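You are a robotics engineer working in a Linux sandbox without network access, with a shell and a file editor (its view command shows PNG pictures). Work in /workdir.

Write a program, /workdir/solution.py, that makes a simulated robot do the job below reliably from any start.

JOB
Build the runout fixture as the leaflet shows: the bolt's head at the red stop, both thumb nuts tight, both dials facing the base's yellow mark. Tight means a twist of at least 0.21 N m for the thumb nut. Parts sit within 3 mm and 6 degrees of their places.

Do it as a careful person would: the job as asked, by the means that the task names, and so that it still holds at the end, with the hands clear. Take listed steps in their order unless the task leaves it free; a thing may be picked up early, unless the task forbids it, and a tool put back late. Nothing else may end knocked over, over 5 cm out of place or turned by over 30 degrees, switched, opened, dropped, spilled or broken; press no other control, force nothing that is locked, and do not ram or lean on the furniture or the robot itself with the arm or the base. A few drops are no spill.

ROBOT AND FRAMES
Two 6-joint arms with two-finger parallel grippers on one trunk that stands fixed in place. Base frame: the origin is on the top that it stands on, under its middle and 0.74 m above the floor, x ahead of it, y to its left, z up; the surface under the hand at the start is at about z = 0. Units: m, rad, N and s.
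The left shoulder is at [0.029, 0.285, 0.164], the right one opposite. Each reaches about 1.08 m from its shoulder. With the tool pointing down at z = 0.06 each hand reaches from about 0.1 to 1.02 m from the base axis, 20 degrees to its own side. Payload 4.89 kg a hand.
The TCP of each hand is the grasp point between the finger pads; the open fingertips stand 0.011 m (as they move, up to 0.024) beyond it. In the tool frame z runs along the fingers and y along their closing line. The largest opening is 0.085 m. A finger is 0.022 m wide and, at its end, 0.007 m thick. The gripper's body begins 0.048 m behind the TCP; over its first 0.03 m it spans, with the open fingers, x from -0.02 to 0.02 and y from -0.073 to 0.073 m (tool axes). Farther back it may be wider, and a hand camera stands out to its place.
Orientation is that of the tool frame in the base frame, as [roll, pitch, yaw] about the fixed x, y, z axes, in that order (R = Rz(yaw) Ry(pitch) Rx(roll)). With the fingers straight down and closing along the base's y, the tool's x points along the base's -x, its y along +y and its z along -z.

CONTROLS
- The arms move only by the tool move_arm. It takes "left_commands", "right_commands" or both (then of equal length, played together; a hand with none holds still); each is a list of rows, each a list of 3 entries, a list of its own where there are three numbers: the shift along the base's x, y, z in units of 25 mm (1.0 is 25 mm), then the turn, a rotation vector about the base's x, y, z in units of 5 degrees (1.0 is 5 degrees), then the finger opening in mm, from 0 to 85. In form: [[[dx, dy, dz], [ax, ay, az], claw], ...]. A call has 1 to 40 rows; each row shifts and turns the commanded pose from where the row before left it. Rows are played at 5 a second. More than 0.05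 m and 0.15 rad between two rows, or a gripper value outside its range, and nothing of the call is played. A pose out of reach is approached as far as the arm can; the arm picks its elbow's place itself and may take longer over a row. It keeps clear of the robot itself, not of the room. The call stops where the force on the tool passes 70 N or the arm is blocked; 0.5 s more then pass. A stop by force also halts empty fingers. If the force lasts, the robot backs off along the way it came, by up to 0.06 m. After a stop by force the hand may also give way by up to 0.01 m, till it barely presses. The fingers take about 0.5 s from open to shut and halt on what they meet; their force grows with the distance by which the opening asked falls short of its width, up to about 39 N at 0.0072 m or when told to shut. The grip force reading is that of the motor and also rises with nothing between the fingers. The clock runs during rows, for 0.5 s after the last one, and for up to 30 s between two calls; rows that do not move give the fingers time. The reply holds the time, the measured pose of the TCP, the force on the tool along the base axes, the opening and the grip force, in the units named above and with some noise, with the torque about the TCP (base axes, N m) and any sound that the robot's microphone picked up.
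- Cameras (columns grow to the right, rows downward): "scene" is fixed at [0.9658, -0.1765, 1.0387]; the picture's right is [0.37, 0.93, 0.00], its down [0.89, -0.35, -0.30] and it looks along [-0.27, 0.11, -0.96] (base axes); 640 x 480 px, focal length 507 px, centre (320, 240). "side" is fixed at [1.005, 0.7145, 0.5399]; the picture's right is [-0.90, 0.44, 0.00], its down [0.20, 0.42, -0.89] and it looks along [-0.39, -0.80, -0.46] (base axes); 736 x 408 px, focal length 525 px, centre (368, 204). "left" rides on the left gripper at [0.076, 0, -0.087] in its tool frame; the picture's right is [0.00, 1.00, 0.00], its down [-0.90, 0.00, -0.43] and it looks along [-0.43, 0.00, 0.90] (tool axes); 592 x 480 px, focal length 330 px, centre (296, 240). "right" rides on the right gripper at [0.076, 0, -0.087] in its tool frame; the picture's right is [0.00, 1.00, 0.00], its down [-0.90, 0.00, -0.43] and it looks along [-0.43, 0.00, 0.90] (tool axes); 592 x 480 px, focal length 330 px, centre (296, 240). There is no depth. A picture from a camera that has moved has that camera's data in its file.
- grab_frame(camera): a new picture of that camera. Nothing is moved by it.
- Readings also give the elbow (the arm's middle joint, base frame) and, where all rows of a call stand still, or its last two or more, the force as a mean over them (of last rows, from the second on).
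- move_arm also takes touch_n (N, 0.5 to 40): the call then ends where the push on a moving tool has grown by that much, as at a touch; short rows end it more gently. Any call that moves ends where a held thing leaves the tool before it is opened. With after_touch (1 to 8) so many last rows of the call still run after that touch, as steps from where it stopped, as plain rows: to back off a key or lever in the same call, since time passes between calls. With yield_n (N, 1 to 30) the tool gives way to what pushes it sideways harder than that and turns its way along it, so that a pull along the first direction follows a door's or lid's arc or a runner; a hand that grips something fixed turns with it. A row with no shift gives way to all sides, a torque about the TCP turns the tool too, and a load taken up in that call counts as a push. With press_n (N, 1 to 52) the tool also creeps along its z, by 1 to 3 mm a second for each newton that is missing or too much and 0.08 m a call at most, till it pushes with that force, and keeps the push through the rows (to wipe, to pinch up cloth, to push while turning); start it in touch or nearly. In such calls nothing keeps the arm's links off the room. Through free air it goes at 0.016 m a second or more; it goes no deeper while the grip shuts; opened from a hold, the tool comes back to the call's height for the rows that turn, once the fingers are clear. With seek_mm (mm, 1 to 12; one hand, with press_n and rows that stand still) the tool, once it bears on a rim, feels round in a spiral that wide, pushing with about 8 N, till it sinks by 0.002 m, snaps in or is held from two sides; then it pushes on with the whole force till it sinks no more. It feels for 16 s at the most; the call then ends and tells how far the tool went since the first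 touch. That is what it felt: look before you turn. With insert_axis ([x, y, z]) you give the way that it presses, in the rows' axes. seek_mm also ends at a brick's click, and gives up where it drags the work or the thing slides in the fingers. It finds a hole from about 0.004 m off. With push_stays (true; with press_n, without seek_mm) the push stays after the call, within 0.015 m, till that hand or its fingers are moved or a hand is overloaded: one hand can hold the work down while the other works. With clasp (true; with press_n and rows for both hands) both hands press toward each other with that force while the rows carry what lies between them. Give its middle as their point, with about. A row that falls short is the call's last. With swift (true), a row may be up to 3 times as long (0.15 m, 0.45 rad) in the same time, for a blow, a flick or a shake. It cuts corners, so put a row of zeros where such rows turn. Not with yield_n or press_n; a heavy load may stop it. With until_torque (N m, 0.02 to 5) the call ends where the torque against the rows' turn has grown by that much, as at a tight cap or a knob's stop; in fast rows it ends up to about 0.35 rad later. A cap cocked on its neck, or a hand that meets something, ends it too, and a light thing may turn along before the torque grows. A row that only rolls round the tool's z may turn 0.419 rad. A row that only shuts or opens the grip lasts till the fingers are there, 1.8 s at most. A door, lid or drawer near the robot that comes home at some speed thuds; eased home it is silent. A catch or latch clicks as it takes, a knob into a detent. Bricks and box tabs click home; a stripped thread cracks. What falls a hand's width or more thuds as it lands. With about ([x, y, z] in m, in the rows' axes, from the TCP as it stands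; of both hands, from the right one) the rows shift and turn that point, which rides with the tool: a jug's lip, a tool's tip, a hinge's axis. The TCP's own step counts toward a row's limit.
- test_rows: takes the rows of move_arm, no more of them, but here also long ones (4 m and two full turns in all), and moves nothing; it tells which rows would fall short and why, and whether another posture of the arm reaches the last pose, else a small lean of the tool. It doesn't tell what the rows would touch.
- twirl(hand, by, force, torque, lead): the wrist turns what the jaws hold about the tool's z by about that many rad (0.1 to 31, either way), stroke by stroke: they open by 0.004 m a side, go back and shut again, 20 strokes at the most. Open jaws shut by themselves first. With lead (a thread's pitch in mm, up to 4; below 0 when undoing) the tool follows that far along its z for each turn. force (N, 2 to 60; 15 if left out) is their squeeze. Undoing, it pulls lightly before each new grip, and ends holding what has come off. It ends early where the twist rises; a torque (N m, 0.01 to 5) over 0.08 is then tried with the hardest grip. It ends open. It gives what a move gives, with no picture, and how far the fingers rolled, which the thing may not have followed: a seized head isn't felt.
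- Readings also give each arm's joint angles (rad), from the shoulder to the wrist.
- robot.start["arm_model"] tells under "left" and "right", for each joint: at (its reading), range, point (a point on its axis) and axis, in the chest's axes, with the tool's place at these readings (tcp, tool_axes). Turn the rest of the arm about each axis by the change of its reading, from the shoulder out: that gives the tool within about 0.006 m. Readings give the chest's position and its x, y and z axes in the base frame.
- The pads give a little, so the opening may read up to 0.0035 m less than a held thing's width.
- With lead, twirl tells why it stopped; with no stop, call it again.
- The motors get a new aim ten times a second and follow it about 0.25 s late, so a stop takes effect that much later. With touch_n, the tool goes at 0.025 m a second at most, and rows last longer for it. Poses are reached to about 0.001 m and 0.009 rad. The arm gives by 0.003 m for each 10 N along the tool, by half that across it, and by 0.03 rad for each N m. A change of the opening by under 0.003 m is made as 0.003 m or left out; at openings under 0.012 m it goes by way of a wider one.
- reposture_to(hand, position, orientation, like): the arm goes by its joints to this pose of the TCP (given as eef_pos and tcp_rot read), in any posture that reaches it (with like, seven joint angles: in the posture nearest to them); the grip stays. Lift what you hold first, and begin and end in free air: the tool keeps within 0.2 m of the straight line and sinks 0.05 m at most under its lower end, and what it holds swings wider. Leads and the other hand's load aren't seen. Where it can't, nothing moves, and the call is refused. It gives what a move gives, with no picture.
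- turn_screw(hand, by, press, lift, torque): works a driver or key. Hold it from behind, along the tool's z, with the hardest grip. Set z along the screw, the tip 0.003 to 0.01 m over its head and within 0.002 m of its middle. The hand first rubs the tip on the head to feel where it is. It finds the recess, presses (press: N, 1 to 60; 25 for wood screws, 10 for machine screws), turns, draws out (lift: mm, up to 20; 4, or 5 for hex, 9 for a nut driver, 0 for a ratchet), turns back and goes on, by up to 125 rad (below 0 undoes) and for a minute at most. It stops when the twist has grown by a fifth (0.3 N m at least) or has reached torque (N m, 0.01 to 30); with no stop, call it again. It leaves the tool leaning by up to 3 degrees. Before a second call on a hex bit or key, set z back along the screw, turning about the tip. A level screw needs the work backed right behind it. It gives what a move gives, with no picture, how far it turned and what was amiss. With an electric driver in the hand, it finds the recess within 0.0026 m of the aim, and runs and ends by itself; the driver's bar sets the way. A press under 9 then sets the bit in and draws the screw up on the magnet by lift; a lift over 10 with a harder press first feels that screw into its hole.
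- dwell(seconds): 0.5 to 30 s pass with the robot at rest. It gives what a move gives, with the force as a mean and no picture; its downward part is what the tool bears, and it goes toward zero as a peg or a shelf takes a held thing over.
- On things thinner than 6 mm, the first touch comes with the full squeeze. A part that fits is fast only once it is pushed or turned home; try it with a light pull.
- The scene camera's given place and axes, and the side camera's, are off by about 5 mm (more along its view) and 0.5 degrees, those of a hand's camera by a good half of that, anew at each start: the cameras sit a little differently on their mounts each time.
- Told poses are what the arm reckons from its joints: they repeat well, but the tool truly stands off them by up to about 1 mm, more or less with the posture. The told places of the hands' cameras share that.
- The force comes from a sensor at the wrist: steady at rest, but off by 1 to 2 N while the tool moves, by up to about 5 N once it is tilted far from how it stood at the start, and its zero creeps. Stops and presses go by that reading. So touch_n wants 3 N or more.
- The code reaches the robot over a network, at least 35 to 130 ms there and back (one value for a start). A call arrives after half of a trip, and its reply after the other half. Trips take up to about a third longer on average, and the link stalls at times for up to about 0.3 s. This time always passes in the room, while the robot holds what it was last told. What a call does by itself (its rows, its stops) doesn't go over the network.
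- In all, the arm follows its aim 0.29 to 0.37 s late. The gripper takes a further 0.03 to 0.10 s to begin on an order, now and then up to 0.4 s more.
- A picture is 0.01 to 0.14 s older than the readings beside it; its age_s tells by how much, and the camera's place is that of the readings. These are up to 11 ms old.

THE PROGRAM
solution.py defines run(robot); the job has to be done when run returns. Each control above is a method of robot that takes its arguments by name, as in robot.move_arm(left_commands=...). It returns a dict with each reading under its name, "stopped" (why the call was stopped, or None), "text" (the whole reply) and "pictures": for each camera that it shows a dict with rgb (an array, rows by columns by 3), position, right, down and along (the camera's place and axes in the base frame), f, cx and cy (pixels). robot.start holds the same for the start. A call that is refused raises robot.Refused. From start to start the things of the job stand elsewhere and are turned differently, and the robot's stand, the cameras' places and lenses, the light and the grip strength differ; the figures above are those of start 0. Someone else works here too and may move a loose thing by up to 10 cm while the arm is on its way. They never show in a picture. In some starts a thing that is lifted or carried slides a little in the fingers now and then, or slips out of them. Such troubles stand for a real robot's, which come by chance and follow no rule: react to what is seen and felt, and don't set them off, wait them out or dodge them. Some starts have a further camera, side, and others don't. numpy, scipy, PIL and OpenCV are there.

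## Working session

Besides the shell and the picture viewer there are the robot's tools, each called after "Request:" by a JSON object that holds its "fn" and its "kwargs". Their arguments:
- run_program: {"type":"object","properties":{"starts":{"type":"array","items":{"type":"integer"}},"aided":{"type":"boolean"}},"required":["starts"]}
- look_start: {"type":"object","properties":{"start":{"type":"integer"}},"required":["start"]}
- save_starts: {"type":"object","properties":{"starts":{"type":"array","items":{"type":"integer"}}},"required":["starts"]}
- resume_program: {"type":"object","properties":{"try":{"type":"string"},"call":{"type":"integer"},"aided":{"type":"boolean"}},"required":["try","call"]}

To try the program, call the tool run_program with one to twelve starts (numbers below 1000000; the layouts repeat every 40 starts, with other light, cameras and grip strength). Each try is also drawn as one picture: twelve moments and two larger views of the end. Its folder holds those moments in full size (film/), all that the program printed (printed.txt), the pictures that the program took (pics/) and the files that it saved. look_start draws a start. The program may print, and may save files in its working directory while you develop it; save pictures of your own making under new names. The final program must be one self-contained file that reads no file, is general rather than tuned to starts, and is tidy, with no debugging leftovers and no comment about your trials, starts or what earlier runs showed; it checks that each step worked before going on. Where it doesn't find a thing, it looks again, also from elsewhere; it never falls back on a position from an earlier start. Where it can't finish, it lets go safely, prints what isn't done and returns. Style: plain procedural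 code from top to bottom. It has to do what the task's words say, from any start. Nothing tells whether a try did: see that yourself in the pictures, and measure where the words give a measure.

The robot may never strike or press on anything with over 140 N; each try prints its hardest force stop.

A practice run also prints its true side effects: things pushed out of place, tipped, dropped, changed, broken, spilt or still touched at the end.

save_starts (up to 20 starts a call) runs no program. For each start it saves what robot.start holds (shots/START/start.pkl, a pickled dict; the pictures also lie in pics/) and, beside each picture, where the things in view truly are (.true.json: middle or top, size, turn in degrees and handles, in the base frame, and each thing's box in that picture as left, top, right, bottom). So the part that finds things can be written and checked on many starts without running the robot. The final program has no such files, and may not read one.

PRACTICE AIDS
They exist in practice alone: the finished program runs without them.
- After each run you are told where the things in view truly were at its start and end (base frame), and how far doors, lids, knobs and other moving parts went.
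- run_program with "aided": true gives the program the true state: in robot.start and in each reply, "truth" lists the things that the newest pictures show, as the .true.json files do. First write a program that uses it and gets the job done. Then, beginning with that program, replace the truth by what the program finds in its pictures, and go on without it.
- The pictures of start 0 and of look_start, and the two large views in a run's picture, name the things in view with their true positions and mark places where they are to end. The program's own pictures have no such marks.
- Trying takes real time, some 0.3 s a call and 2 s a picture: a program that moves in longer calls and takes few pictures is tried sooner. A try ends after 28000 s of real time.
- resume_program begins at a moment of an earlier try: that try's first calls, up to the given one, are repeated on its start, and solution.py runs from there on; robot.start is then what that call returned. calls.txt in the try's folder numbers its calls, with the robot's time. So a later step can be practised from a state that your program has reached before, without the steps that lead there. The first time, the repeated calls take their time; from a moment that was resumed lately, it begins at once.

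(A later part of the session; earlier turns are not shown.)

```bash
cd /workdir && cat src/h_plan.py src/i_carry.py
```

```text
# ---------------------------------------------------------------- choosing grips

EASY = 2.5


@lru_cache(None)
def grips(name):
    """The ways to grip a part: for each turn of the tool in the part's frame, the tool's places, the firmest first."""
    sort, ways = KINDS[name], []
    offsets = lattice(np.arange(-12, 13, 3), [0], np.r_[-2:6, 6:20:2]) * MM
    for held in sort.holds:
        middle = held.patch.mean(0)
        for lean, flip in lattice(np.arange(0, 360, 7.5), [0, 180] if len(sort.turns) == 1 else [0]):
            turn = held.place @ spin(Y, lean) @ DOWN @ spin(Z, flip)
            local = ((held.patch - middle) @ turn[:3, :3])[None] - offsets[:, None]
            covered = ((abs(local[..., 0]) < 11.1 * MM) & (local[..., 2] < 0.1 * MM)).mean(1)
            costs = held.cost + 3 * (1 - covered) + 15 * abs(offsets[:, 0]) + 15 * offsets[:, 2]
            origins = middle + (offsets - fingertip(held.width) * MM * Z) @ turn[:3, :3].T
            places = [(costs[i], moved(turn, origins[i])) for i in np.argsort(costs) if covered[i] > 0.4]
            skin = apply(inverse(places[0][1]), sort.model.skin[::5])
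            if all(depth_in(solid, skin).max() < MM for solid in fingers(held.width + 16, held.width)):
                ways.append(Record(turn=turn, width=held.width, places=places, origins=np.array([p[:3, 3] for _, p in places])))
    return ways


def tilt(pose):
    return np.degrees(np.arccos(np.clip(-pose[..., 2, 2], -1, 1)))


def way_out(pose):
    """The direction nearest to straight up in which open fingers slide off what they held."""
    return unit(Z - pose[2, 1] * pose[:3, 1])


def maybe_free(room, pose, way):
    """A rough test of all the places of one way to grip a part at this pose: where might the hand have room?"""
    key = pose.round(4).tobytes(), id(way)
    if key not in room.known:
        points = hand_points(min(85, way.width + 6), way.width)[::13] @ (pose @ way.turn)[:3, :3].T
        cloud = (apply(pose, way.origins)[:, None] + points).reshape(-1, 3)
        room.known[key] = (cloud[:, 2] > room.heights[1][map_cells(cloud)] + MM).reshape(len(way.origins), -1).all(1)
    return room.known[key]


def hand_ease(room, pose, width):
    """What it costs to have the hand at this pose (more where it is tight), and how far it may open there."""
    key = pose.round(4).tobytes(), width
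    if key not in room.known:
        room.known[key] = np.inf, 0
        for cost, margin, spare in (1.6, 1, 6), (0.8, 3, 8), (0.3, 3, 14), (0, 6, 16):
            points = apply(pose, hand_points(min(85, width + spare), width))
            if headroom(room, points, margin) < 1.4 * MM or headroom(room, points + 20 * MM * way_out(pose), margin) < 0:
                break
            room.known[key] = cost, min(85, width + spare)
    return room.known[key]


def arm_ease(room, pose, arm):
    """What it costs to have the arm at this pose, and its joint angles there."""
    key = pose.round(4).tobytes(), arm.name
    if key not in room.known:
        angles = solve(arm, pose)
        clearance = -1 if angles is None else arm_clearance(arm, room, angles)
        room.known[key] = (np.inf, arm.zero) if clearance < -15 * MM else (
            60 * max(0, 15 * MM - clearance) + 200 * max(0, -clearance) + max(0, abs(angles[-1]) - 2.6), angles)
    return room.known[key]


def plan_carry(room, arms, name, pose, goals, extras, most_tilt, limit=np.inf):
    """The easiest way to take a part from a pose to one of the goals, each with its extra cost; None if there is none."""
    starts, goals, options = pose @ np.array(KINDS[name].alike), np.array(goals), []
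    for way in grips(name):
        taking, leaving = starts @ way.turn, goals @ way.turn
        ending = np.where(tilt(leaving) < most_tilt + 1, (tilt(leaving) / 50) ** 2 + extras, np.inf)
        for k in np.flatnonzero(tilt(taking) < 65) if ending.min() < np.inf else ():
            turning = np.arccos(np.clip((leaving[:, :3, :3] * taking[k, :3, :3]).sum((1, 2)) / 2 - 0.5, -1, 1))
            for arm in arms:
                least = ((tilt(taking[k]) / 50) ** 2 + 2 * max(0, -arm.side * pose[1, 3])
                         + 0.12 * norm(gap(arm.pose, taking[k])[1]) + ending + 0.12 * turning)
                options.append((least.min() + way.places[0][0], least, way, starts[k], arm))
    best = None
    for lowest, least, way, start, arm in sorted(options, key=lambda option: option[0]):
        for k in np.flatnonzero(maybe_free(room, start, way)) if lowest < limit else ():
            firmness, grip = way.places[k]
            reach, angles = arm_ease(room, start @ way.places[0][1], arm)
            spent = firmness + reach + 0.12 * max(0, abs(angles - arm.angles).max() - np.pi)
            for end in np.argsort(least):
                if least[end] + spent >= limit:
                    break
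                if maybe_free(room, goals[end], way)[k]:
                    there, final = arm_ease(room, goals[end] @ way.places[0][1], arm)
                    cost = least[end] + spent + there + 0.3 * max(0, abs(final - angles).max() - np.pi)
                    tight, opening = hand_ease(room, start @ grip, way.width) if cost < limit else (np.inf, 0)
                    cramped, release = hand_ease(room, goals[end] @ grip, way.width) if cost + tight < limit else (np.inf, 0)
                    if cost + tight + cramped < limit:
                        best = Record(cost=cost + tight + cramped, arm=arm, start=start, grip=grip, width=way.width,
                                      opening=opening, release=release, goal=goals[end], choice=end)
                        limit = best.cost - 0.03
    return best


def free_spots(room, part):
    """A few points on the mat with much room about them."""
    space = cv2.distanceTransform(np.uint8(room.heights[3] < (MAT_TOP + 1) * MM), cv2.DIST_L2, 5)
    spots = lattice(*(steps(low + 40, high - 40, 10) for low, high in MAT), [MAT_TOP]) * MM
    worth = np.minimum(space[map_cells(spots)], 70) - 60 * norm(spots - part.pose[:3, 3]) - 30 * abs(spots[:, 1])
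    chosen = []
    for spot in spots[np.argsort(-worth)]:
        if len(chosen) < 4 and all(norm(spot - other) > 0.06 for other in chosen + [part.pose[:3, 3]]):
            chosen.append(spot)
    return chosen


def free_places(room, part):
    """Poses for the part at the free spots, in each way that it can lie."""
    sort = KINDS[part.name]
    places = [resting(sort.model, frame(spot) @ spin(Z, yaw) @ frame(turn=turn_between(rest, Z)), MAT_TOP)
              for spot in free_spots(room, part) for rest in sort.rests for yaw in range(0, 360, 30)]
    return [place for place in places if headroom(room, apply(place, sort.model.skin), 6) > -MM]


def plan_step(room, arms, part, goals, most_tilt):
    """The next carry on a part's way to one of the goals: straight there, or to a free place for a new grip.
    With no goals, the part is only to be taken out of the way."""
    direct = plan_carry(room, arms, part.name, part.pose, goals, 0, most_tilt) if len(goals) else None
    places = [] if direct and direct.cost < EASY + 1 + tilt(direct.goal @ direct.grip) / 30 else free_places(room, part)
    later = np.array([EASY + 5 * (1 - place[2, 2]) * (part.name != "dial") for place in places])
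    settled = (later > EASY + 1) | (len(goals) == 0)
    for count in range(25 if places else 0):
        aside = plan_carry(room, arms, part.name, part.pose, places, later + 20 * (count == 24) * ~settled, 60,
                           direct.cost if direct else np.inf)
        if aside is None:
            break
        if settled[aside.choice]:
            aside.final = False
            return aside
        onward = plan_carry(room, arms, part.name, aside.goal, goals, 0, most_tilt)
        later[aside.choice] += max(0, (onward.cost if onward else 12) - 1 - most_tilt / 40)
        settled[aside.choice] = True
    if direct:
        direct.final = True
    return direct


# ---------------------------------------------------------------- carrying one part

SINK = [0, 0, -1]


def close_views(job, arm, point, yaw, height=175):
    """Near views of a point, from both sides and from behind."""
    eyes = apply(frame(point) @ spin(Z, yaw), np.array([(-0.1, -0.37, 1), (-0.1, 0.37, 1), (-0.6, 0, 0.95)]) * height * MM)
    if norm(eyes[1] - arm.pose[:3, 3]) < norm(eyes[0] - arm.pose[:3, 3]):
        eyes = eyes[[1, 0, 2]]
    return [view for view in (look_from(job, arm, eye, yaw) for eye in eyes) if view]


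def locate(job, arm, part, yaw):
    """Corrects the poses of a part and of its loose neighbours from near by."""
    views = close_views(job, arm, part.pose[:3, 3], yaw)
    for other in sorted(near(job.things, part.pose[:3, 3], 0.05), key=lambda t: t is part):
        if other is part or other.state == "loose" and norm(other.pose[:3, 3] - part.pose[:3, 3]) < 0.08:
            pose, score = fit_part(other.name, other.pose, views, others_than(job, other), (6, 4, 3, 2, 1.5, 1, 1))
            note("located", other.name, pose, other.pose, score)  # dev
            if score > KINDS[other.name].sure:
                other.pose = pose
            elif other is part:
                raise forget(job, part, "is not where it was")


def across_ray(view, pose, by):
    return norm(np.cross(by, unit(pose[:3, 3] - view.pose[:3, 3])))


def still_there(job, arm, part):
    """Whether one picture from where the hand is shows the part at its pose."""
    view = take_view(job, arm)
    pose, score = fit(part.model, part.pose, [view], near(others_than(job, part), part.pose[:3, 3], 0.05), (3, 2, 1.5, 1))
    note("glance", part.name, pose, part.pose, score)  # dev
    return score > KINDS[part.name].sure - 0.08 and across_ray(view, pose, gap(pose, part.pose)[0]) < 2 * MM


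def clear_above(room, pose, points, way):
    """The pose drawn back along the way till the points are well above everything."""
    while headroom(room, apply(pose, points), 3) < 8 * MM:
        pose = moved(pose, 2 * MM * way)
    return pose


def height_over(arm, pose):
    return arm.pose[2, 3] - pose[2, 3]


def take(job, part, plan):
    """Grips a part, notes how it looks between the fingers, and lifts it."""
    arm, grasp = plan.arm, plan.start @ plan.grip
    hover = clear_above(room_map(job), grasp, hand_points(plan.opening, 0), way_out(grasp))
    travel(job, arm, hover, plan.opening, rest=1)
    if not still_there(job, arm, part):
        raise forget(job, part, "has been moved")
    if part.name == "washer":
        move(job, arm, [moved(grasp, -4 * MM * Z)], stride=3, touch_n=4)
    else:
        move(job, arm, [grasp], stride=5, touch_n=6)
    if height_over(arm, grasp) > 2.5 * MM:
        raise forget(job, part, "could not be reached: the fingers met something")
    move(job, arm, [], 0, rest=2)
    if abs(arm.width - plan.width) > 3.5:
        width = arm.width
        move(job, arm, [], plan.opening, rest=1)
        raise forget(job, part, f"was missed: the fingers shut to {width:.0f} mm")
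    arm.load, arm.grip_width, arm.release, part.state = part, arm.width, plan.opening, "held"
    arm.grip = plan.grip @ frame(apply(inverse(grasp), arm.pose[:3, 3]) * [1, 0, 1])
    view = take_view(job, arm)
    arm.snapshot = snapshot(view, part.model, view.pose @ inverse(arm.grip @ arm.mount), near(job.things, part.pose[:3, 3], 0.03))
    move(job, arm, [moved(grasp, 25 * MM * Z)], stride=8)


def has_slid(job, arm):
    """Looks at the part between the fingers and corrects the grip if it has slid along the pads."""
    view, held = take_view(job, arm), inverse(arm.grip)
    view.pose = arm.mount
    along_pads = np.eye(6)[[0, 2, 4]]
    unmoved = fit(arm.snapshot, held, [view], (), (1,), along_pads)[1]
    guesses = [shift(x, 0, z) @ spin(Y, turn) @ held for x, z, turn in lattice((0, -5, 5), (0, 6), (0, -12, 12))]
    pose, score = max((fit(arm.snapshot, guess, [view], freedom=along_pads) for guess in guesses), key=lambda found: found[1])
    note(f"slide {unmoved:.2f}", arm.load.name, pose, held, score)  # dev
    if score < 0.2:
        raise Trouble(f"the {arm.load.name} lies askew in the fingers")
    if score > unmoved + 0.08:
        arm.grip = inverse(pose)
    return score > unmoved + 0.08


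def let_go(job, arm, opening):
    """Opens the fingers and draws them off."""
    part, here = arm.load, arm.pose
    part.pose, part.state, arm.load = here @ inverse(arm.grip), "loose", None
    move(job, arm, [], opening, rest=2)
    move(job, arm, [clear_above(room_map(job), aimed(arm), hand_points(opening, 0), way_out(here))], stride=12, rest=1)


def put(job, plan):
    """Brings the held part to its goal and lets go once it is felt to be in place."""
    arm, part, room = plan.arm, plan.arm.load, room_map(job)
    depth = -headroom(room, apply(plan.goal, part.model.skin), 1)
    for _ in range(3):
        travel(job, arm, clear_above(room, plan.goal @ arm.grip, carried_points(arm), Z), rest=1)
        if has_slid(job, arm):
            continue
        target = plan.goal @ arm.grip
        move(job, arm, [moved(target, -3 * MM * Z)], stride=4, touch_n=4)
        note("lowered", part.name, arm.pose, target, depth * 1000)  # dev
        if depth < 4 * MM or part.name in ("nut", "bolt") or slide_in(job, arm, target, depth):
            break
    else:
        raise Trouble(f"the {part.name} does not go into its place")
    if part.name == "nut" and depth > 4 * MM:
        tighten(job, arm)
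    if part.name == "bolt" and depth > 4 * MM:
        move(job, arm, [moved(aimed(arm), -6 * MM * Y)], stride=1.5, touch_n=4)
    let_go(job, arm, plan.release)
    if part.name in ("dowel", "stop", "column") and depth > 4 * MM:
        push_home(job, arm, part, plan.goal)


def slide_in(job, arm, target, depth):
    """Presses the held part down, feeling round for the hole if it bears on the rim. Tells whether it went in."""
    mouth = min(depth - 2.5 * MM, 12 * MM)
    if height_over(arm, target) > 1.5 * MM:
        move(job, arm, [], rest=8, press_n=16, yield_n=1.5, insert_axis=SINK)
        note("pressed", arm.load.name, arm.pose, target, 0)  # dev
    if height_over(arm, target) > mouth:
        move(job, arm, [], rest=2, press_n=16, seek_mm=5, insert_axis=SINK)
        note("sought", arm.load.name, arm.pose, target, 0)  # dev
    return height_over(arm, target) < mouth


def push_home(job, arm, part, goal):
    """Presses on the part's top with the shut fingertips till it is at its height."""
    home = aimed(arm)
    home[:3, 3] = goal[:3, 3] + (part.model.corners[:, 2].max() + fingertip(0) * MM) * Z
    move(job, arm, [moved(home, height_over(arm, home) * Z)], 0, rest=1)
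    move(job, arm, [home], stride=4, touch_n=4)
    for force in 24, 36, 50:
        move(job, arm, [], rest=7, press_n=force, yield_n=1.5)
        note("pushed", part.name, arm.pose, home, force)  # dev
        if height_over(arm, home) < 0.8 * MM:
            break
    part.pose = moved(goal, height_over(arm, home) * Z)
    move(job, arm, [moved(aimed(arm), 25 * MM * Z)], 28, stride=12, rest=1)


def tighten(job, arm):
    for _ in range(4):
        reply = job.robot.twirl(hand=arm.name, by=31, force=15, torque=0.3, lead=1.5)
        read(arm, reply)
        arm.aim = arm.told
        print(arm.pose[:3, 3] * 1000, reply["text"], {k: v for k, v in reply.items() if k not in ("text", "pictures", "truth") and not k.startswith(("left", "right", "chest"))})  # dev
        if reply["stopped"]:
            break


def carry(job, part, goals, most_tilt):
    """Takes a part one step toward one of the goals. Returns the plan that was carried out, or None if there is none."""
    plan = plan_step(room_map(job, part), job.arms, part, goals, most_tilt)
    if plan:
        locate(job, plan.arm, part, heading(plan.start @ plan.grip))
        plan = plan_step(room_map(job, part), [plan.arm], part, goals, most_tilt)
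    if plan:
        print("plan", part.name, plan.arm.name, plan.final, round(plan.cost, 1), tilt(plan.start @ plan.grip).round(), tilt(plan.goal @ plan.grip).round(), plan.width, plan.opening, plan.release)  # dev
        take(job, part, plan)
        put(job, plan)
    return plan
```

```bash
cd /workdir && cat src/j_job.py src/dev_hooks.py; cat dev.py show.sh ed.py
```

```text
# ---------------------------------------------------------------- the job

STEPS = ([("dowel", shift(x, y, 35)) for y in (-62, 62) for x in (-20, 20)]
         + [("riser", shift(0, y, 36) @ CROSS) for y in (-62, 62)]
         + [("vee", shift(0, y, 56) @ CROSS) for y in (-62, 62)]
         + [("stop", shift(0, -100, 50)), ("bolt", shift(0, -6.5, 66.8))]
         + [("column", shift(0, y, 73)) for y in (-130, 130)]
         + [("bridge", shift(0, 0, 106))]
         + [("washer", shift(0, y, 114)) for y in (-130, 130)]
         + [("nut", shift(0, y, 124)) for y in (-130, 130)]
         + [("dial", shift(0, y, 143.5)) for y in (-33, 33)])


def loose(job, name):
    return [t for t in job.things if t.name == name and t.state == "loose"]


def steps_left(job):
    return [(name, goal) for name, goal in STEPS
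            if not any(t.name == name and t.state == "set" and norm(gap(t.pose, goal)[0]) < 5 * MM for t in job.things)]


def is_at(part, goal):
    misses = [gap(part.pose @ turn, goal) for turn in KINDS[part.name].alike]
    if KINDS[part.name].round:
        misses = [(by, turn_between(part.pose[:3, 2] * np.sign(part.pose[2, 2]), Z)) for by, _ in misses[:1]]
    return any(norm(by) < 2.7 * MM and norm(turn) < np.radians(9 if part.name == "dowel" else 5) for by, turn in misses)


def look_around(job, point):
    """Looks for the lost parts within a hand's breadth of a point."""
    arm = job.arms[int(point[1] > 0)] if abs(point[1]) > 0.1 else min(job.arms, key=lambda each: each.parked)
    spot = np.r_[np.clip(point[:2], TABLE_LOW + 0.1, TABLE_HIGH - 0.1), 0]
    views = close_views(job, arm, spot, 60 * arm.side, 270) + close_views(job, arm, spot, -30 * arm.side, 270)
    for floors in (0, MAT_TOP, BASE_TOP), (20, 42, 56, 70, 110):
        identify(job, views, spot[:2] - 0.16, spot[:2] + 0.16, floors)


def look_everywhere(job, aside):
    views = [view for arm in job.arms for view in sweep(job, arm, aside)]
    identify(job, views, floors=(0, MAT_TOP, BASE_TOP))


def burden(job, part):
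    """A loose part that lies over this one, or None."""
    own = apply(part.pose, part.model.skin[::3])
    below = cKDTree(own[:, :2])
    for other in near(job.things, part.pose[:3, 3], part.model.radius, part):
        if other.state == "loose":
            points = apply(other.pose, other.model.skin[::3])
            over = below.query(points[:, :2])[0] < 1.5 * MM
            under = cKDTree(points[:, :2]).query(own[:, :2])[0] < 1.5 * MM
            if over.sum() > 5 and points[over, 2].mean() > own[under, 2].mean() + 2 * MM:
                return other
    return None


def stand_dial(job, dial):
    """Takes a lying dial toward a free post, where it can be gripped from above."""
    homes = [home @ turn for home in KINDS["dial"].homes if not overlaps("dial", home, others_than(job, dial))
             for turn in (EYE, spin(Z, 180))]
    return carry(job, dial, homes, 60)


def advance(job, name, goal):
    """Does the next thing that helps this step on."""
    lying = [dial for dial in loose(job, "dial") if dial.pose[2, 2] < 0.9]
    parts = lying or loose(job, name)
    part = min(parts, key=lambda t: norm(t.pose[:3, 3] - goal[:3, 3]) - t.pose[2, 2] ** 2 + 5 * bool(burden(job, t)))
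    if burden(job, part):
        plan = carry(job, burden(job, part), [], 0)
    elif lying:
        plan = stand_dial(job, part)
    else:
        drop = shift(0, 0, 3.5 * (name == "washer"))
        plan = carry(job, part, [drop @ goal @ turn for turn in KINDS[name].turns], 0)
        if plan and plan.final:
            if name == "washer":
                part.pose = goal
            if not (is_at(part, goal) and still_there(job, plan.arm, part)):
                locate(job, plan.arm, part, heading(plan.arm.pose))
            if not is_at(part, goal):
                raise Trouble(f"the {name} is not in its place")
            part.pose, part.state = goal, "set"
    if not plan:
        neighbours = [t for t in near(job.things, part.pose[:3, 3], part.model.radius + 0.04, part) if t.state == "loose"]
        if not any(carry(job, t, [], 0) for t in sorted(neighbours, key=lambda t: norm(gap(t.pose, part.pose)[0]))):
            raise forget(job, part, "leaves no room for the fingers")


def recover(job):
    """After a mishap: sets down what a hand holds, and raises the hands."""
    for arm in job.arms:
        if not arm.parked:
            move(job, arm, [clear_above(room_map(job), moved(aimed(arm), 20 * MM * Z), carried_points(arm), Z)], stride=10)
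        if arm.load:
            set_down(job, arm)


def set_down(job, arm):
    """Lays what the hand holds on a free part of the mat, as it is held."""
    room, part = room_map(job), arm.load
    part.pose = aimed(arm) @ inverse(arm.grip)
    for spot in free_spots(room, part):
        pose = resting(part.model, moved(part.pose, spot - part.pose[:3, 3]), MAT_TOP) @ arm.grip
        if arm_ease(room, pose, arm)[0] < 2:
            travel(job, arm, clear_above(room, pose, carried_points(arm), Z))
            move(job, arm, [moved(pose, -15 * MM * Z)], stride=4, touch_n=4)
            return let_go(job, arm, arm.release)
    raise Stuck(f"there is no room to lay the {part.name} down")


def build(job):
    """Works through the steps in the leaflet's order, trying again where something goes wrong."""
    setbacks = searches = 0
    while steps_left(job):
        name, goal = steps_left(job)[0]
        if len(STEPS) - len(steps_left(job)) >= LAST_STEP: break  # dev
        try:
            recover(job) if any(arm.load for arm in job.arms) or setbacks and job.shaken else None
            job.shaken = False
            if job.lost_at is not None:
                point, job.lost_at = job.lost_at, None
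                look_around(job, point)
            elif loose(job, name):
                advance(job, name, goal)
            elif searches < 4:
                look_everywhere(job, (0.03, -0.03, 0.06, 0)[searches])
                searches += 1
            else:
                raise Stuck(f"a {name} cannot be found")
            checkpoint(job)  # dev
        except Trouble as trouble:
            print(f"Trying again: {trouble}.")
            setbacks, job.shaken = setbacks + 1, True
            if setbacks > MOST_SETBACKS:
                raise Stuck(f"too much went wrong; last, {trouble}")


def run(robot):
    job = Record(robot=robot, arms=[make_arm(robot.start, "right", -1), make_arm(robot.start, "left", 1)], things=[], clutter=[],
                 lost_at=None, shaken=False)
    if not restore(job):  # dev
        survey(job)
        checkpoint(job)  # dev
    build(job)
    for arm in job.arms:
        park(job, arm)


# ---- development hooks
import pickle as _pickle, base64 as _b64, time as _time, traceback as _tb
np.set_printoptions(suppress=True, linewidth=220, precision=1)
_S = Record(calls=0, views=[], time=0, truth=None)


class _Counted:
    def __init__(self, robot):
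        self.robot, self.start, self.Refused = robot, robot.start, robot.Refused

    def __getattr__(self, name):
        def call(**k):
            _S.calls += 1
            r = getattr(self.robot, name)(**k)
            _S.time = r.get("time", _S.time)
            _S.truth = r.get("truth", _S.truth)
            return r
        return call


def trace(job, arm, reply, rows, options):
    if options or reply["stopped"] or VERBOSE:
        extra = reply["text"] if VERBOSE > 1 or "seek_mm" in options else ""
        extra = " ".join(l for l in extra.split("\n") if not l.startswith(("left_", "right_", "chest", "time")))
        print(f"  #{_S.calls} t{_S.time:.0f} {arm.name[0]} n{len(rows)} {options} at{arm.pose[:3, 3] * 1000} err{gap(arm.aim, arm.told)[0] * 1000} F{arm.force} T{arm.torque * 100} g{arm.squeeze} w{arm.width:.1f} {reply['stopped'] or ''} {extra}")


def note(what, name, pose, was, score):
    by, turn = gap(was, pose)
    print(f"  #{_S.calls} t{_S.time:.0f} {what} {name} at{pose[:3, 3] * 1000} d{by * 1000} r{np.degrees(turn)} s{score:.2f}")


def _things(job):
    return [(t.name, t.pose, t.state) for t in job.things if t.name != "holder"]


def keep_view(job, arm, view):
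    _S.views.append(dict(call=_S.calls, arm=arm.name, told=view.told, f=view.f, centre=view.centre, width=arm.width, grip=arm.grip if arm.load else None,
                         load=arm.load and arm.load.name, bench=arm.bench, mount=arm.mount, things=_things(job)))


def checkpoint(job):
    number = _S.calls
    state = dict(calls=_S.calls, things=_things(job), clutter=job.clutter, lost_at=job.lost_at,
                 arms=[{k: v for k, v in vars(a).items() if k != "load"} for a in job.arms])
    _pickle.dump(state, open(f"state{number}.pkl", "wb"))
    print(f"CHECKPOINT call {_S.calls} done {len(STEPS) - len(steps_left(job))} t{_S.time:.0f} cpu{_time.process_time():.0f}")
    if not hasattr(_S, "listed") and not STATE:
        _S.listed = True
        for t in job.things:
            if t.name != "holder":
                print("   ", t.name, t.pose[:3, 3] * 1000, t.pose[2, :3])


def restore(job):
    if not STATE:
        return None
    state = _pickle.loads(_b64.b64decode(STATE))
    _S.calls = state["calls"]
    job.clutter = state["clutter"]
    job.things = [thing("holder", m, p, "fixed") for m, p in HOLDERS] + [thing(n, LEAFLET if n == "leaflet" else KINDS[n].model, p, s) for n, p, s in state["things"]]
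    job.arms = [Record(load=None, **a) for a in state["arms"]]
    job.lost_at = state.get("lost_at")
    for t in job.things:
        if t.state == "set":
            t.pose = min((g for n, g in STEPS if n == t.name), key=lambda g: norm(gap(g, t.pose)[0]))
    return True


_make_arm, _run = make_arm, run


def make_arm(start, name, side):
    return None if STATE else _make_arm(start, name, side)


def run(robot):
    try:
        _run(_Counted(robot))
    except Exception:
        print(_tb.format_exc())
    _pickle.dump(_S.views, open("views.pkl", "wb"))
    print(f"END call {_S.calls} t{_S.time:.0f} cpu{_time.process_time():.0f}")


def true_of(job, arm, word, at):
    r = job.robot.grab_frame(camera=arm.name)
    T = r["truth"]; T = T["things"] if isinstance(T, dict) else T
    T = [t for t in T if word in t["name"]]
    if not T:
        return None
    t = min(T, key=lambda t: norm(apply(inverse(arm.bench), np.array(t["centre"])) - at))
    return np.array(t["centre"]) * 1000, t["tilt"], t["yaw"], t["foot_top_z"]
import glob,pickle,time,tools,sys
exec(''.join(open(f).read() for f in sorted(glob.glob('/workdir/src/[a-j]_*.py'))))
MOUNT0=np.eye(4); MOUNT0[:3,:3]=Rotation.from_matrix(np.array([[0,1,0],[-.9025,0,-.4305],[-.4305,0,.9025]]).T).as_matrix(); MOUNT0[:3,3]=[.0763,0,-.0874]
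BL=[np.array([[-1,.15],[1,.15],[1,1],[-1,1]])]
def toolpose(p):
    t=tools.camT(p['pic'])@inverse(MOUNT0); t[:3,:3]=Rotation.from_matrix(t[:3,:3]).as_matrix(); t[:3,3]=p['r'][p['cam']+'_eef_pos']; return t
def dataset(n,verbose=False):
    P=pickle.load(open(f'/workdir/data/{n}.pkl','rb')); out=[]; bases={}
    for h in('right','left'):
        Q=[p for p in P if p['cam']==h]; T=[toolpose(p) for p in Q]; V=[make_view(p['pic'],t@MOUNT0,BL) for p,t in zip(Q,T)]
        low=np.array([.25,-.4]); vol=edge_volume(V[:1],low,np.array([.7,.4]),.035)
        c=search(BASE,[spin(Z,a) for a in range(-20,21,2)],vol,low,1)[0]
        c,s=fit(BASE,c,V[:1],freedom=np.eye(6)[[0,1,5]])
        idx=[i for i,p in enumerate(Q) if p['tag'] in('base',)]
        m,b,sc=calibrate([V[i] for i in idx],[T[i] for i in idx],MOUNT0,c)
        if verbose: print(n,h,np.round(c[:3,3]*1000,1),round(s,2),np.round(b[:3,3]*1000,1),np.round(np.degrees(gap(EYE,b)[1][2]),2),np.round(np.r_[gap(MOUNT0,m)]*1000,1),round(sc,2))
        for v,t,p in zip(V,T,Q): v.pose=inverse(b)@t@m; v.tag=p['tag']; v.hand=h
        out+=V; bases[h]=b
    return out,bases
def draw(v,things,sc=2,im=None):
    if im is None: im=cv2.resize(v.rgb,None,fx=sc,fy=sc,interpolation=cv2.INTER_CUBIC)
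    for m,pose in things:
        for p in project(v,visible_edges(v,m,pose)[:,:3]): cv2.circle(im,(int(round((p[0]+.5)*sc-.5)),int(round((p[1]+.5)*sc-.5))),1,(0,255,0),-1)
    return im
def crop(v,m,pose,size=240,r=None,over=True):
    r=r or m.radius*1.3+.008; p=project(v,pose[:3,3]); R=r*v.f/norm(v.pose[:3,3]-pose[:3,3]); k=size/2/R
    im=cv2.warpAffine(v.rgb,np.array([[k,0,size/2-p[0]*k],[0,k,size/2-p[1]*k]]),(size,size),flags=cv2.INTER_CUBIC)
    if over:
        for q in (project(v,visible_edges(v,m,pose)[:,:3])-p)*k+size/2: cv2.circle(im,(int(round(q[0])),int(round(q[1]))),1,(0,255,0),-1)
    return im
SETS=[1,3,40,42,44,45,46,47,48,49,51,54]
def world(n):
    th,cl,B=pickle.load(open(f'/workdir/tmp/world{n}.pkl','rb')); r=tools.load(n%40)
    job=Record(things=[thing('holder',m,p,'fixed') for m,p in HOLDERS]+[thing(k,LEAFLET,p,'fixed') if k=='leaflet' else thing(k,KINDS[k].model,p,'loose') for k,p in th],clutter=cl,arms=[make_arm(r,'right',-1),make_arm(r,'left',1)])
    for a in job.arms: a.bench=B[a.name]
    return job
GOALS=[('dowel',shift(x,y,35)) for y in(-62,62) for x in(-20,20)]+[('riser',shift(0,y,36)@spin(Z,90)) for y in(-62,62)]+[('vee',shift(0,y,56)@spin(Z,90)) for y in(-62,62)]+[('stop',shift(0,-100,50)),('bolt',shift(0,-8,66.8))]+[('column',shift(0,y,73)) for y in(-130,130)]+[('bridge',shift(0,0,106))]+[('washer',shift(0,y,117.5)) for y in(-130,130)]+[('nut',shift(0,y,124)) for y in(-130,130)]+[('dial',shift(0,y,143.5)) for y in(-33,33)]
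from PIL import Image
import os
def runviews(run,calls=None):
    D=pickle.load(open(f'/workdir/runs/{run}/views.pkl','rb')); out={}
    fs=sorted([f for f in glob.glob(f'/workdir/runs/{run}/pics/*.png') if f.endswith(('left.png','right.png'))],key=lambda f:int(os.path.basename(f).split('_')[0]))[-len(D):]
    for d,f in zip(D,fs):
        assert d['arm'] in f
        if calls is not None and not (calls(d) if callable(calls) else d['call'] in calls): continue
        corners=[apply(inverse(d['mount']),s.corners) for s in fingers(round(d['width'])+2,round(d['width']))]
        v=make_view(dict(rgb=np.array(Image.open(f))[...,:3].copy(),f=d['f'],cx=d['centre'][0]+.5,cy=d['centre'][1]+.5),inverse(d['bench'])@d['told']@d['mount'],[c[:,:2]/np.maximum(c[:,2:],.01) for c in corners])
        v.open[-50:]=0; v.d=Record(**d); v.call=d['call']; out[d['call']]=v
    return out
def things_of(v): return [thing('holder',m,p,'fixed') for m,p in HOLDERS]+[thing(n,LEAFLET if n=='leaflet' else KINDS[n].model,p,s) for n,p,s in v.d.things]
def note(*a): pass
np.set_printoptions(suppress=True,linewidth=200,precision=1)
#!/bin/bash
d=${1:-$(ls -dt runs/* | head -1)}
grep -v "n[0-9]* {} .*w[0-9.]*  *$" $d/printed.txt | sed 's/; the commanded pose.*got//; s/stopped in row \([0-9]*\) (\w* hand)/STOP\1/g; s/; the commanded pose is now the measured one//g; s/\w* joints allow[^]]*]//; s/the force on the tool changed by as much as was asked/touch/; s/it sank and bears again, or is held from two sides/sank/g; s/the \w* tool went since the first touch/went/; s/, .insert_axis.: \[0, 0, -1\]//' | tr -s ' ' | cut -c1-${2:-220}
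def sub(f,a,b,cnt=1):
    f='/workdir/src/'+f if '/' not in f else f
    s=open(f).read(); assert a in s,(f,a); open(f,'w').write(s.replace(a,b,cnt))
def between(f,a,b,new):
    f='/workdir/src/'+f if '/' not in f else f
    s=open(f).read(); i=s.index(a); j=s.index(b,i+1) if b else len(s); open(f,'w').write(s[:i]+new+s[j:])
```

View /workdir/start0/pics/000_scene.png

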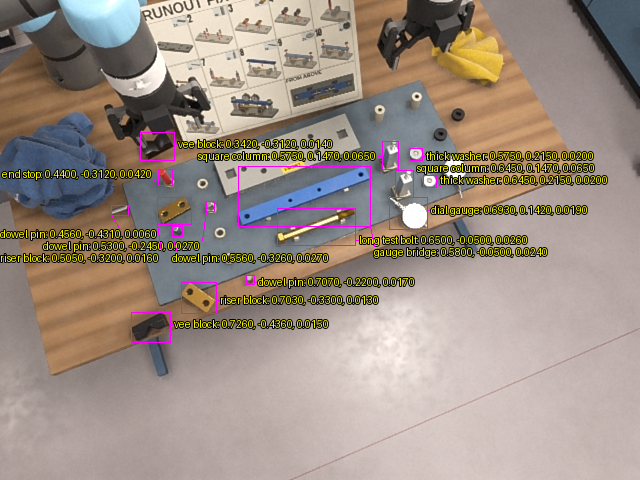

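```bash
cd /workdir && ls runs; ls runs/017_start49 runs/017_start49/film; nproc; free -g; ./show.sh runs/017_start49 | tail -50; ls tmp | head -80
```

```text
003_start1
004_start0
005_start0
006_start1
006_start3
007_start1
008_start40
008_start42
008_start44
008_start45
008_start46
008_start47
008_start48
008_start49
008_start51
008_start54
009_start49
010_start49
011_start49
012_start49
013_start49
014_start49
015_start49
016_start49
017_start49
runs/017_start49:
calls.txt
film
film.png
pics
printed.txt
solution.py
state599.pkl
state620.pkl
views.pkl

runs/017_start49/film:
00_697s.png
01_734s.png
02_776s.png
03_844s.png
04_905s.png
05_954s.png
06_954s.png
07_1016s.png
08_1078s.png
09_1135s.png
10_1196s.png
11_1232s.png
2
               total        used        free      shared  buff/cache   available
Mem:               3           0           3           0           0           3
Swap:              0           0           0
 #545 t1121 l n7 {'touch_n': 5} at[ 0.3 -129.8 144.9] err[0.3 0.2 0.4] F[-0.7 0.4 1.3] T[ -6. -12. 3.] g0.1 w45.3 
0 -1.3 0.4 [-0.4 -0.2 3.3] (array([425., -30., 124.]), 0, -90.0, [0.116, 0.132]) None []
1 -3.2 0.38 [-1.1 0. 2.9] (array([425., -30., 124.]), 0, -90.0, [0.116, 0.132]) None []
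2 -5.0 0.35 [-0.1 0. 0.7] (array([425., -30., 124.]), 0, -90.0, [0.116, 0.132]) None []
3 -7.2 0.32 [-0.3 0. 0.8] (array([425., -30., 124.]), 0, -90.0, [0.116, 0.132]) None []
4 -9.3 0.29 [-0.3 0.1 0.8] (array([425., -30., 124.]), 0, -90.0, [0.116, 0.132]) None []
5 -11.6 0.27 [-0.5 0.8 0.5] (array([425., -30., 124.]), 0, -91.0, [0.116, 0.132]) None []
6 -13.5 0.22 [-0.3 0.4 1. ] (array([425., -30., 124.]), 0, -91.0, [0.116, 0.132]) None []
7 -15.5 0.19 [-0.2 0.1 1.5] (array([425., -30., 124.]), 0, -91.0, [0.116, 0.132]) None []
8 -17.5 0.15 [0.2 0.3 0.9] (array([425., -30., 124.]), 0, -91.0, [0.116, 0.132]) None []
9 -19.7 0.13 [0.2 1.1 0.7] (array([425., -30., 124.]), 0, -91.0, [0.116, 0.132]) None []
10 -21.7 0.07 [-0.3 0.4 0.1] (array([425., -30., 124.]), 0, -91.0, [0.116, 0.132]) None []
11 -23.7 0.03 [0.1 0.5 0.8] (array([425., -30., 124.]), 0, -91.0, [0.116, 0.132]) None []
12 -26.0 -0.07 [-0.1 0.3 0. ] (array([425., -30., 124.]), 0, -91.0, [0.116, 0.132]) None []
13 -28.0 -0.07 [0.2 0.4 1.4] (array([425., -30., 124.]), 0, -91.0, [0.116, 0.132]) None []
14 -29.6 0.24 [-0.3 0. 0.9] (array([425., -30., 124.]), 0, -91.0, [0.116, 0.132]) None []
15 -30.9 0.44 [0.3 0.3 0.6] (array([425., -30., 124.]), 0, -91.0, [0.116, 0.132]) None []
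 #586 t1157 located dial at[-15.8 225.1 81.5] d[-1.2 -0.2 -0.8] r[0.1 0.2 0.2] s0.43
plan dial left True 0.2 0.0 0.0 54 70 70
 #588 t1160 glance dial at[-16.1 223.9 79.7] d[-0.2 -1.2 -1.8] r[ 0.7 -1. -0.1] s0.45
 #589 t1163 l n10 {'touch_n': 6} at[-16.4 225.2 99.5] err[-0.6 0.1 -0.4] F[-0.6 0.2 1.2] T[ -5. -10. 2.] g0.0 w69.9 
 #594 t1171 slide 0.58 dial at[-0.2 0. 18.4] d[-0. 0. 0.1] r[ 0. 0.1 -0. ] s0.58
 #595 t1174 l n13 {'touch_n': 4} at[ 0.5 -32.7 179.1] err[ 0.4 0.3 20.2] F[-0.1 -0.1 -0.3] T[ 0. -2. 2.] g36.8 w53.7 STOP10: touch 
 #595 t1174 lowered dial at[ 0.5 -32.7 179.1] d[ 0.4 0.3 17.2] r[ 0.1 0.2 -0.2] s36.00
 #596 t1176 l n8 {'press_n': 16, 'yield_n': 1.5} at[ 0.7 -33.3 162. ] err[ 0.2 -0.6 -17.1] F[-0.6 -0.3 15. ] T[-11. -2. 3.] g36.1 w53.7 
 #596 t1176 pressed dial at[ 0.7 -33.3 162. ] d[ 0.6 -0.3 0.1] r[-0.6 -0.3 -0.2] s0.00
 #599 t1180 glance dial at[ -2.6 -33.7 138. ] d[-3.3 -0.2 -5.7] r[-0.4 -1.6 0. ] s0.52
CHECKPOINT call 599 done 18 t1180 cpu6
 #606 t1198 located dial at[-15.9 315.2 80.4] d[-1.6 0.4 -0.5] r[ 0.7 -0. -0.1] s0.47
plan dial left True 0.6 1.0 0.0 19 35 35
 #608 t1200 glance dial at[-15.7 316.2 78.5] d[ 0.2 1.1 -2. ] r[ 0.2 -0.3 0.2] s0.55
 #609 t1203 l n10 {'touch_n': 6} at[-14.1 314.4 101.3] err[ 1.6 -0.5 0.5] F[0. 0.7 0.9] T[-11. -2. 3.] g0.0 w34.8 
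 #615 t1216 slide 0.49 dial at[-0.5 -0. 21.3] d[-0.3 0. 0.4] r[-0. 0.4 -0. ] s0.49
 #616 t1219 l n13 {'touch_n': 4} at[ -0.2 31.5 178.7] err[-0.2 -1.6 17.3] F[ 0.3 -3.4 -2.6] T[-23. -6. 1.] g37.0 w18.9 STOP10: touch 
 #616 t1219 lowered dial at[ -0.2 31.5 178.7] d[-0.2 -1.6 14.3] r[-0.5 0.1 0.1] s36.00
 #617 t1221 l n8 {'press_n': 16, 'yield_n': 1.5} at[ 0. 31. 163.1] err[ 0.2 -0.5 -15.6] F[-0.1 -0.5 15.2] T[-28. 4. 3.] g36.5 w18.9 
 #617 t1221 pressed dial at[ 0. 31. 163.1] d[ 0. -2.1 -1.3] r[-0. 0.2 0.1] s0.00
 #620 t1225 glance dial at[ 0.5 31. 142.1] d[ 0.5 0.2 -0. ] r[-0.3 -1. 0.9] s0.47
CHECKPOINT call 620 done 19 t1225 cpu8
END call 623 t1232 cpu8
a.png
a1.png
a2.png
b.png
c.png
cal0.pkl
cal1.pkl
d.png
id1.png
id3.png
id40.png
id42.png
id44.png
id45.png
id46.png
id47.png
id48.png
id49.png
id51.png
id54.png
o1.txt
o2.txt
things1.pkl
things3.pkl
things40.pkl
things42.pkl
things44.pkl
things45.pkl
things46.pkl
things47.pkl
things48.pkl
things49.pkl
things51.pkl
things54.pkl
world1.pkl
world3.pkl
world40.pkl
world42.pkl
world44.pkl
world45.pkl
world46.pkl
world47.pkl
world48.pkl
world49.pkl
world51.pkl
world54.pkl
```

```bash
cd /workdir && grep -n -i -A3 "twirl\|rolled\|twist" runs/016_start49/printed.txt | grep -v "^.*left_\|^.*right_" | cut -c1-500 | head -60; ./show.sh runs/016_start49 | grep -v "^left\|^right\|^chest" | head -70
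```

```text
51:fingers rolled: 20.769
52:strokes: 7 {'stopped': None, 'time': 843.8, 'fingers rolled': 20.769, 'strokes': 7}
53-[   0.8 -130.2  143.3] time: 904.9
--
74:fingers rolled: 15.708
75:strokes: 6 {'stopped': None, 'time': 904.9, 'fingers rolled': 15.708, 'strokes': 6}
76-[   0.4 -129.7  143.6] time: 927.5
--
97:fingers rolled: 1.082
98-strokes: 3
99:stopped: the twist at the wrist rose to the torque asked for {'stopped': 'the twist at the wrist rose to the torque asked for', 'time': 927.5, 'fingers rolled': 1.082, 'strokes': 3}
100-  #522 t930 glance nut at[   0.4 -126.6  127.2] d[0.  2.3 4. ] r[ 3.3  1.2 -1.4] s0.43
101-CHECKPOINT call 522 done 16 t930 cpu9
102-  #528 t940 located nut at[165.6 378.4   8. ] d[ 0.6  0.6 -0. ] r[ 0.  -0.   0.8] s0.49
--
130:fingers rolled: 16.93
131:strokes: 6 {'stopped': None, 'time': 1015.6, 'fingers rolled': 16.93, 'strokes': 6}
132-[ -1.  130.9 145. ] time: 1077.6
--
153:fingers rolled: 15.708
154:strokes: 6 {'stopped': None, 'time': 1077.6, 'fingers rolled': 15.708, 'strokes': 6}
155-[  0.3 129.1 144. ] time: 1113.5
--
176:fingers rolled: 5.114
177-strokes: 4
178:stopped: the twist at the wrist rose to the torque asked for {'stopped': 'the twist at the wrist rose to the torque asked for', 'time': 1113.5, 'fingers rolled': 5.114, 'strokes': 4}
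179-  #543 t1116 glance nut at[ -1.9 131.2 127. ] d[-1.7  1.6  3.4] r[-2.6  1.7 -2.2] s0.49
180-CHECKPOINT call 543 done 17 t1116 cpu13
181-END call 546 t1122 cpu13
 #469 t705 located washer at[100.7 264.8 20. ] d[0.3 0.2 0. ] r[-0. -0. 7.5] s0.53
plan washer left True 0.4 0.0 0.0 26 40 42
 #471 t708 glance washer at[101.3 262.8 23.2] d[ 0.6 -2.1 3.2] r[ 0.4 0.2 -0.2] s0.52
 #472 t710 l n7 {'touch_n': 4} at[100.3 264.9 35.7] err[-0.4 0.1 -0.6] F[0. 0. 0.] T[-1. -2. 1.] g0.0 w40.8 
 #477 t718 slide 0.56 washer at[-0.9 0. 16.7] d[-0.7 0. 0.9] r[ 0. -1.1 0. ] s0.57
 #478 t720 l n7 {'touch_n': 4} at[ 1. -130.5 135.7] err[ 1. -0.3 5.4] F[0.2 0. 2. ] T[-8. 2. 3.] g36.8 w26.7 STOP7: touch 
 #478 t720 lowered washer at[ 1. -130.5 135.7] d[ 1. -0.3 2.4] r[-0.1 -0.1 0.4] s12.50
 #479 t722 l n8 {'press_n': 16, 'yield_n': 1.5} at[ 1.1 -130.6 135.6] err[ 0.1 -0.1 -0.1] F[ 0.1 -1.3 14.8] T[-4. -9. 8.] g36.8 w26.7 
 #479 t722 pressed washer at[ 1.1 -130.6 135.6] d[ 1.1 -0.4 2.3] r[ 0.1 0.1 -0.1] s0.00
 #482 t726 glance washer at[ 0.6 -131.2 116. ] d[ 0.6 -1.2 2. ] r[ 3.8 -3.2 -2. ] s0.49
CHECKPOINT call 482 done 14 t726 cpu3
 #488 t734 located washer at[169.7 265.1 20. ] d[0.4 0.4 0. ] r[-0. -0. -7.7] s0.52
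plan washer left True 0.4 0.0 0.0 26 40 42
 #490 t736 glance washer at[170.3 263.7 21.8] d[ 0.6 -1.4 1.8] r[1. 1.2 2. ] s0.50
 #491 t738 l n7 {'touch_n': 4} at[169.7 265. 35.8] err[-0. -0.1 -0.5] F[0.1 0.8 1. ] T[-13. 2. 1.] g0.1 w41.7 
 #496 t745 slide 0.57 washer at[-0.2 0. 15.8] d[-0.1 0. 0.1] r[0. 0.1 0. ] s0.57
 #497 t747 l n7 {'touch_n': 4} at[ 0.2 130.3 135.6] err[0.2 0.4 5.4] F[ 0.3 -0.5 1. ] T[8. 1. 1.] g36.4 w27.6 STOP7: touch 
 #497 t747 lowered washer at[ 0.2 130.3 135.6] d[0.2 0.4 2.4] r[ 0.1 0.2 -0.1] s12.50
 #498 t750 l n8 {'press_n': 16, 'yield_n': 1.5} at[ 0.4 130.4 135.5] err[ 0.2 0.1 -0.1] F[-1.1 0.8 15.7] T[-1. 11. -1.] g36.5 w27.6 
 #498 t750 pressed washer at[ 0.4 130.4 135.5] d[0.4 0.5 2.3] r[-0. 0.1 -0.1] s0.00
 #501 t753 glance washer at[ 1.4 129. 117. ] d[ 1.4 -1. 3. ] r[ 1. 0.1 -3.5] s0.48
CHECKPOINT call 501 done 15 t753 cpu5
 #507 t762 located nut at[ 28.6 389.7 8. ] d[ 0.3 -0.3 -0. ] r[ 0. -0. -1.] s0.60
plan nut left True 1.1 0.0 0.0 28 44 44
 #509 t766 glance nut at[ 28.5 387.6 10.3] d[-0.1 -2.1 2.3] r[ 1.1 -0.1 4. ] s0.54
 #510 t768 l n4 {'touch_n': 6} at[ 28.9 390.5 28.5] err[0.3 0.8 0.1] F[0.1 0.4 1.5] T[-5. 1. 2.] g0.1 w45.3 
 #515 t776 slide 0.56 nut at[ 0.5 0. 20.7] d[-0.3 0. 0.3] r[ 0. -0.2 0. ] s0.57
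 #516 t778 l n7 {'touch_n': 4} at[ 0. -129.8 153.1] err[ 0.2 -0.5 11.7] F[0. 0.1 1.5] T[-7. 11. 1.] g36.5 w27.6 STOP6: touch 
 #516 t778 lowered nut at[ 0. -129.8 153.1] d[ 0.2 -0.5 8.7] r[ 0.1 0.1 -0.2] s12.00
[ 0.6 -130.4 147.8] time: 843.8
fingers rolled: 20.769
strokes: 7 {'stopped': None, 'time': 843.8, 'fingers rolled': 20.769, 'strokes': 7}
[ 0.8 -130.2 143.3] time: 904.9
fingers rolled: 15.708
strokes: 6 {'stopped': None, 'time': 904.9, 'fingers rolled': 15.708, 'strokes': 6}
[ 0.4 -129.7 143.6] time: 927.5
fingers rolled: 1.082
strokes: 3
stopped: the twist at the wrist rose to the torque asked for {'stopped': 'the twist at the wrist rose to the torque asked for', 'time': 927.5, 'fingers rolled': 1.082, 'strokes': 3}
 #522 t930 glance nut at[ 0.4 -126.6 127.2] d[0. 2.3 4. ] r[ 3.3 1.2 -1.4] s0.43
CHECKPOINT call 522 done 16 t930 cpu9
 #528 t940 located nut at[165.6 378.4 8. ] d[ 0.6 0.6 -0. ] r[ 0. -0. 0.8] s0.49
plan nut left True 3.4 0.0 0.0 28 44 44
 #530 t943 glance nut at[165.4 378.8 10. ] d[-0.2 0.4 2. ] r[-1.8 1. 0.5] s0.47
 #531 t945 l n4 {'touch_n': 6} at[165.4 377.9 28.4] err[-0.2 -0.5 -0. ] F[-0.4 0. 0.5] T[-1. -6. 1.] g0.1 w45.3 
 #536 t952 slide 0.44 nut at[ 0.2 0. 21. ] d[-0.5 0. 0.6] r[ 0. -0.6 0. ] s0.45
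 #537 t954 l n7 {'touch_n': 4} at[ -0.5 129.3 153.6] err[-0.5 -0. 12.2] F[-0.5 0.6 1.9] T[ -8. -12. 4.] g36.4 w28.8 STOP6: touch 
 #537 t954 lowered nut at[ -0.5 129.3 153.6] d[-0.5 -0. 9.2] r[-0.1 -0.2 0. ] s12.00
[ 0.7 129.4 148.6] time: 1015.6
fingers rolled: 16.93
strokes: 6 {'stopped': None, 'time': 1015.6, 'fingers rolled': 16.93, 'strokes': 6}
[ -1. 130.9 145. ] time: 1077.6
fingers rolled: 15.708
strokes: 6 {'stopped': None, 'time': 1077.6, 'fingers rolled': 15.708, 'strokes': 6}
[ 0.3 129.1 144. ] time: 1113.5
fingers rolled: 5.114
strokes: 4
stopped: the twist at the wrist rose to the torque asked for {'stopped': 'the twist at the wrist rose to the torque asked for', 'time': 1113.5, 'fingers rolled': 5.114, 'strokes': 4}
 #543 t1116 glance nut at[ -1.9 131.2 127. ] d[-1.7 1.6 3.4] r[-2.6 1.7 -2.2] s0.49
CHECKPOINT call 543 done 17 t1116 cpu13
END call 546 t1122 cpu13
```

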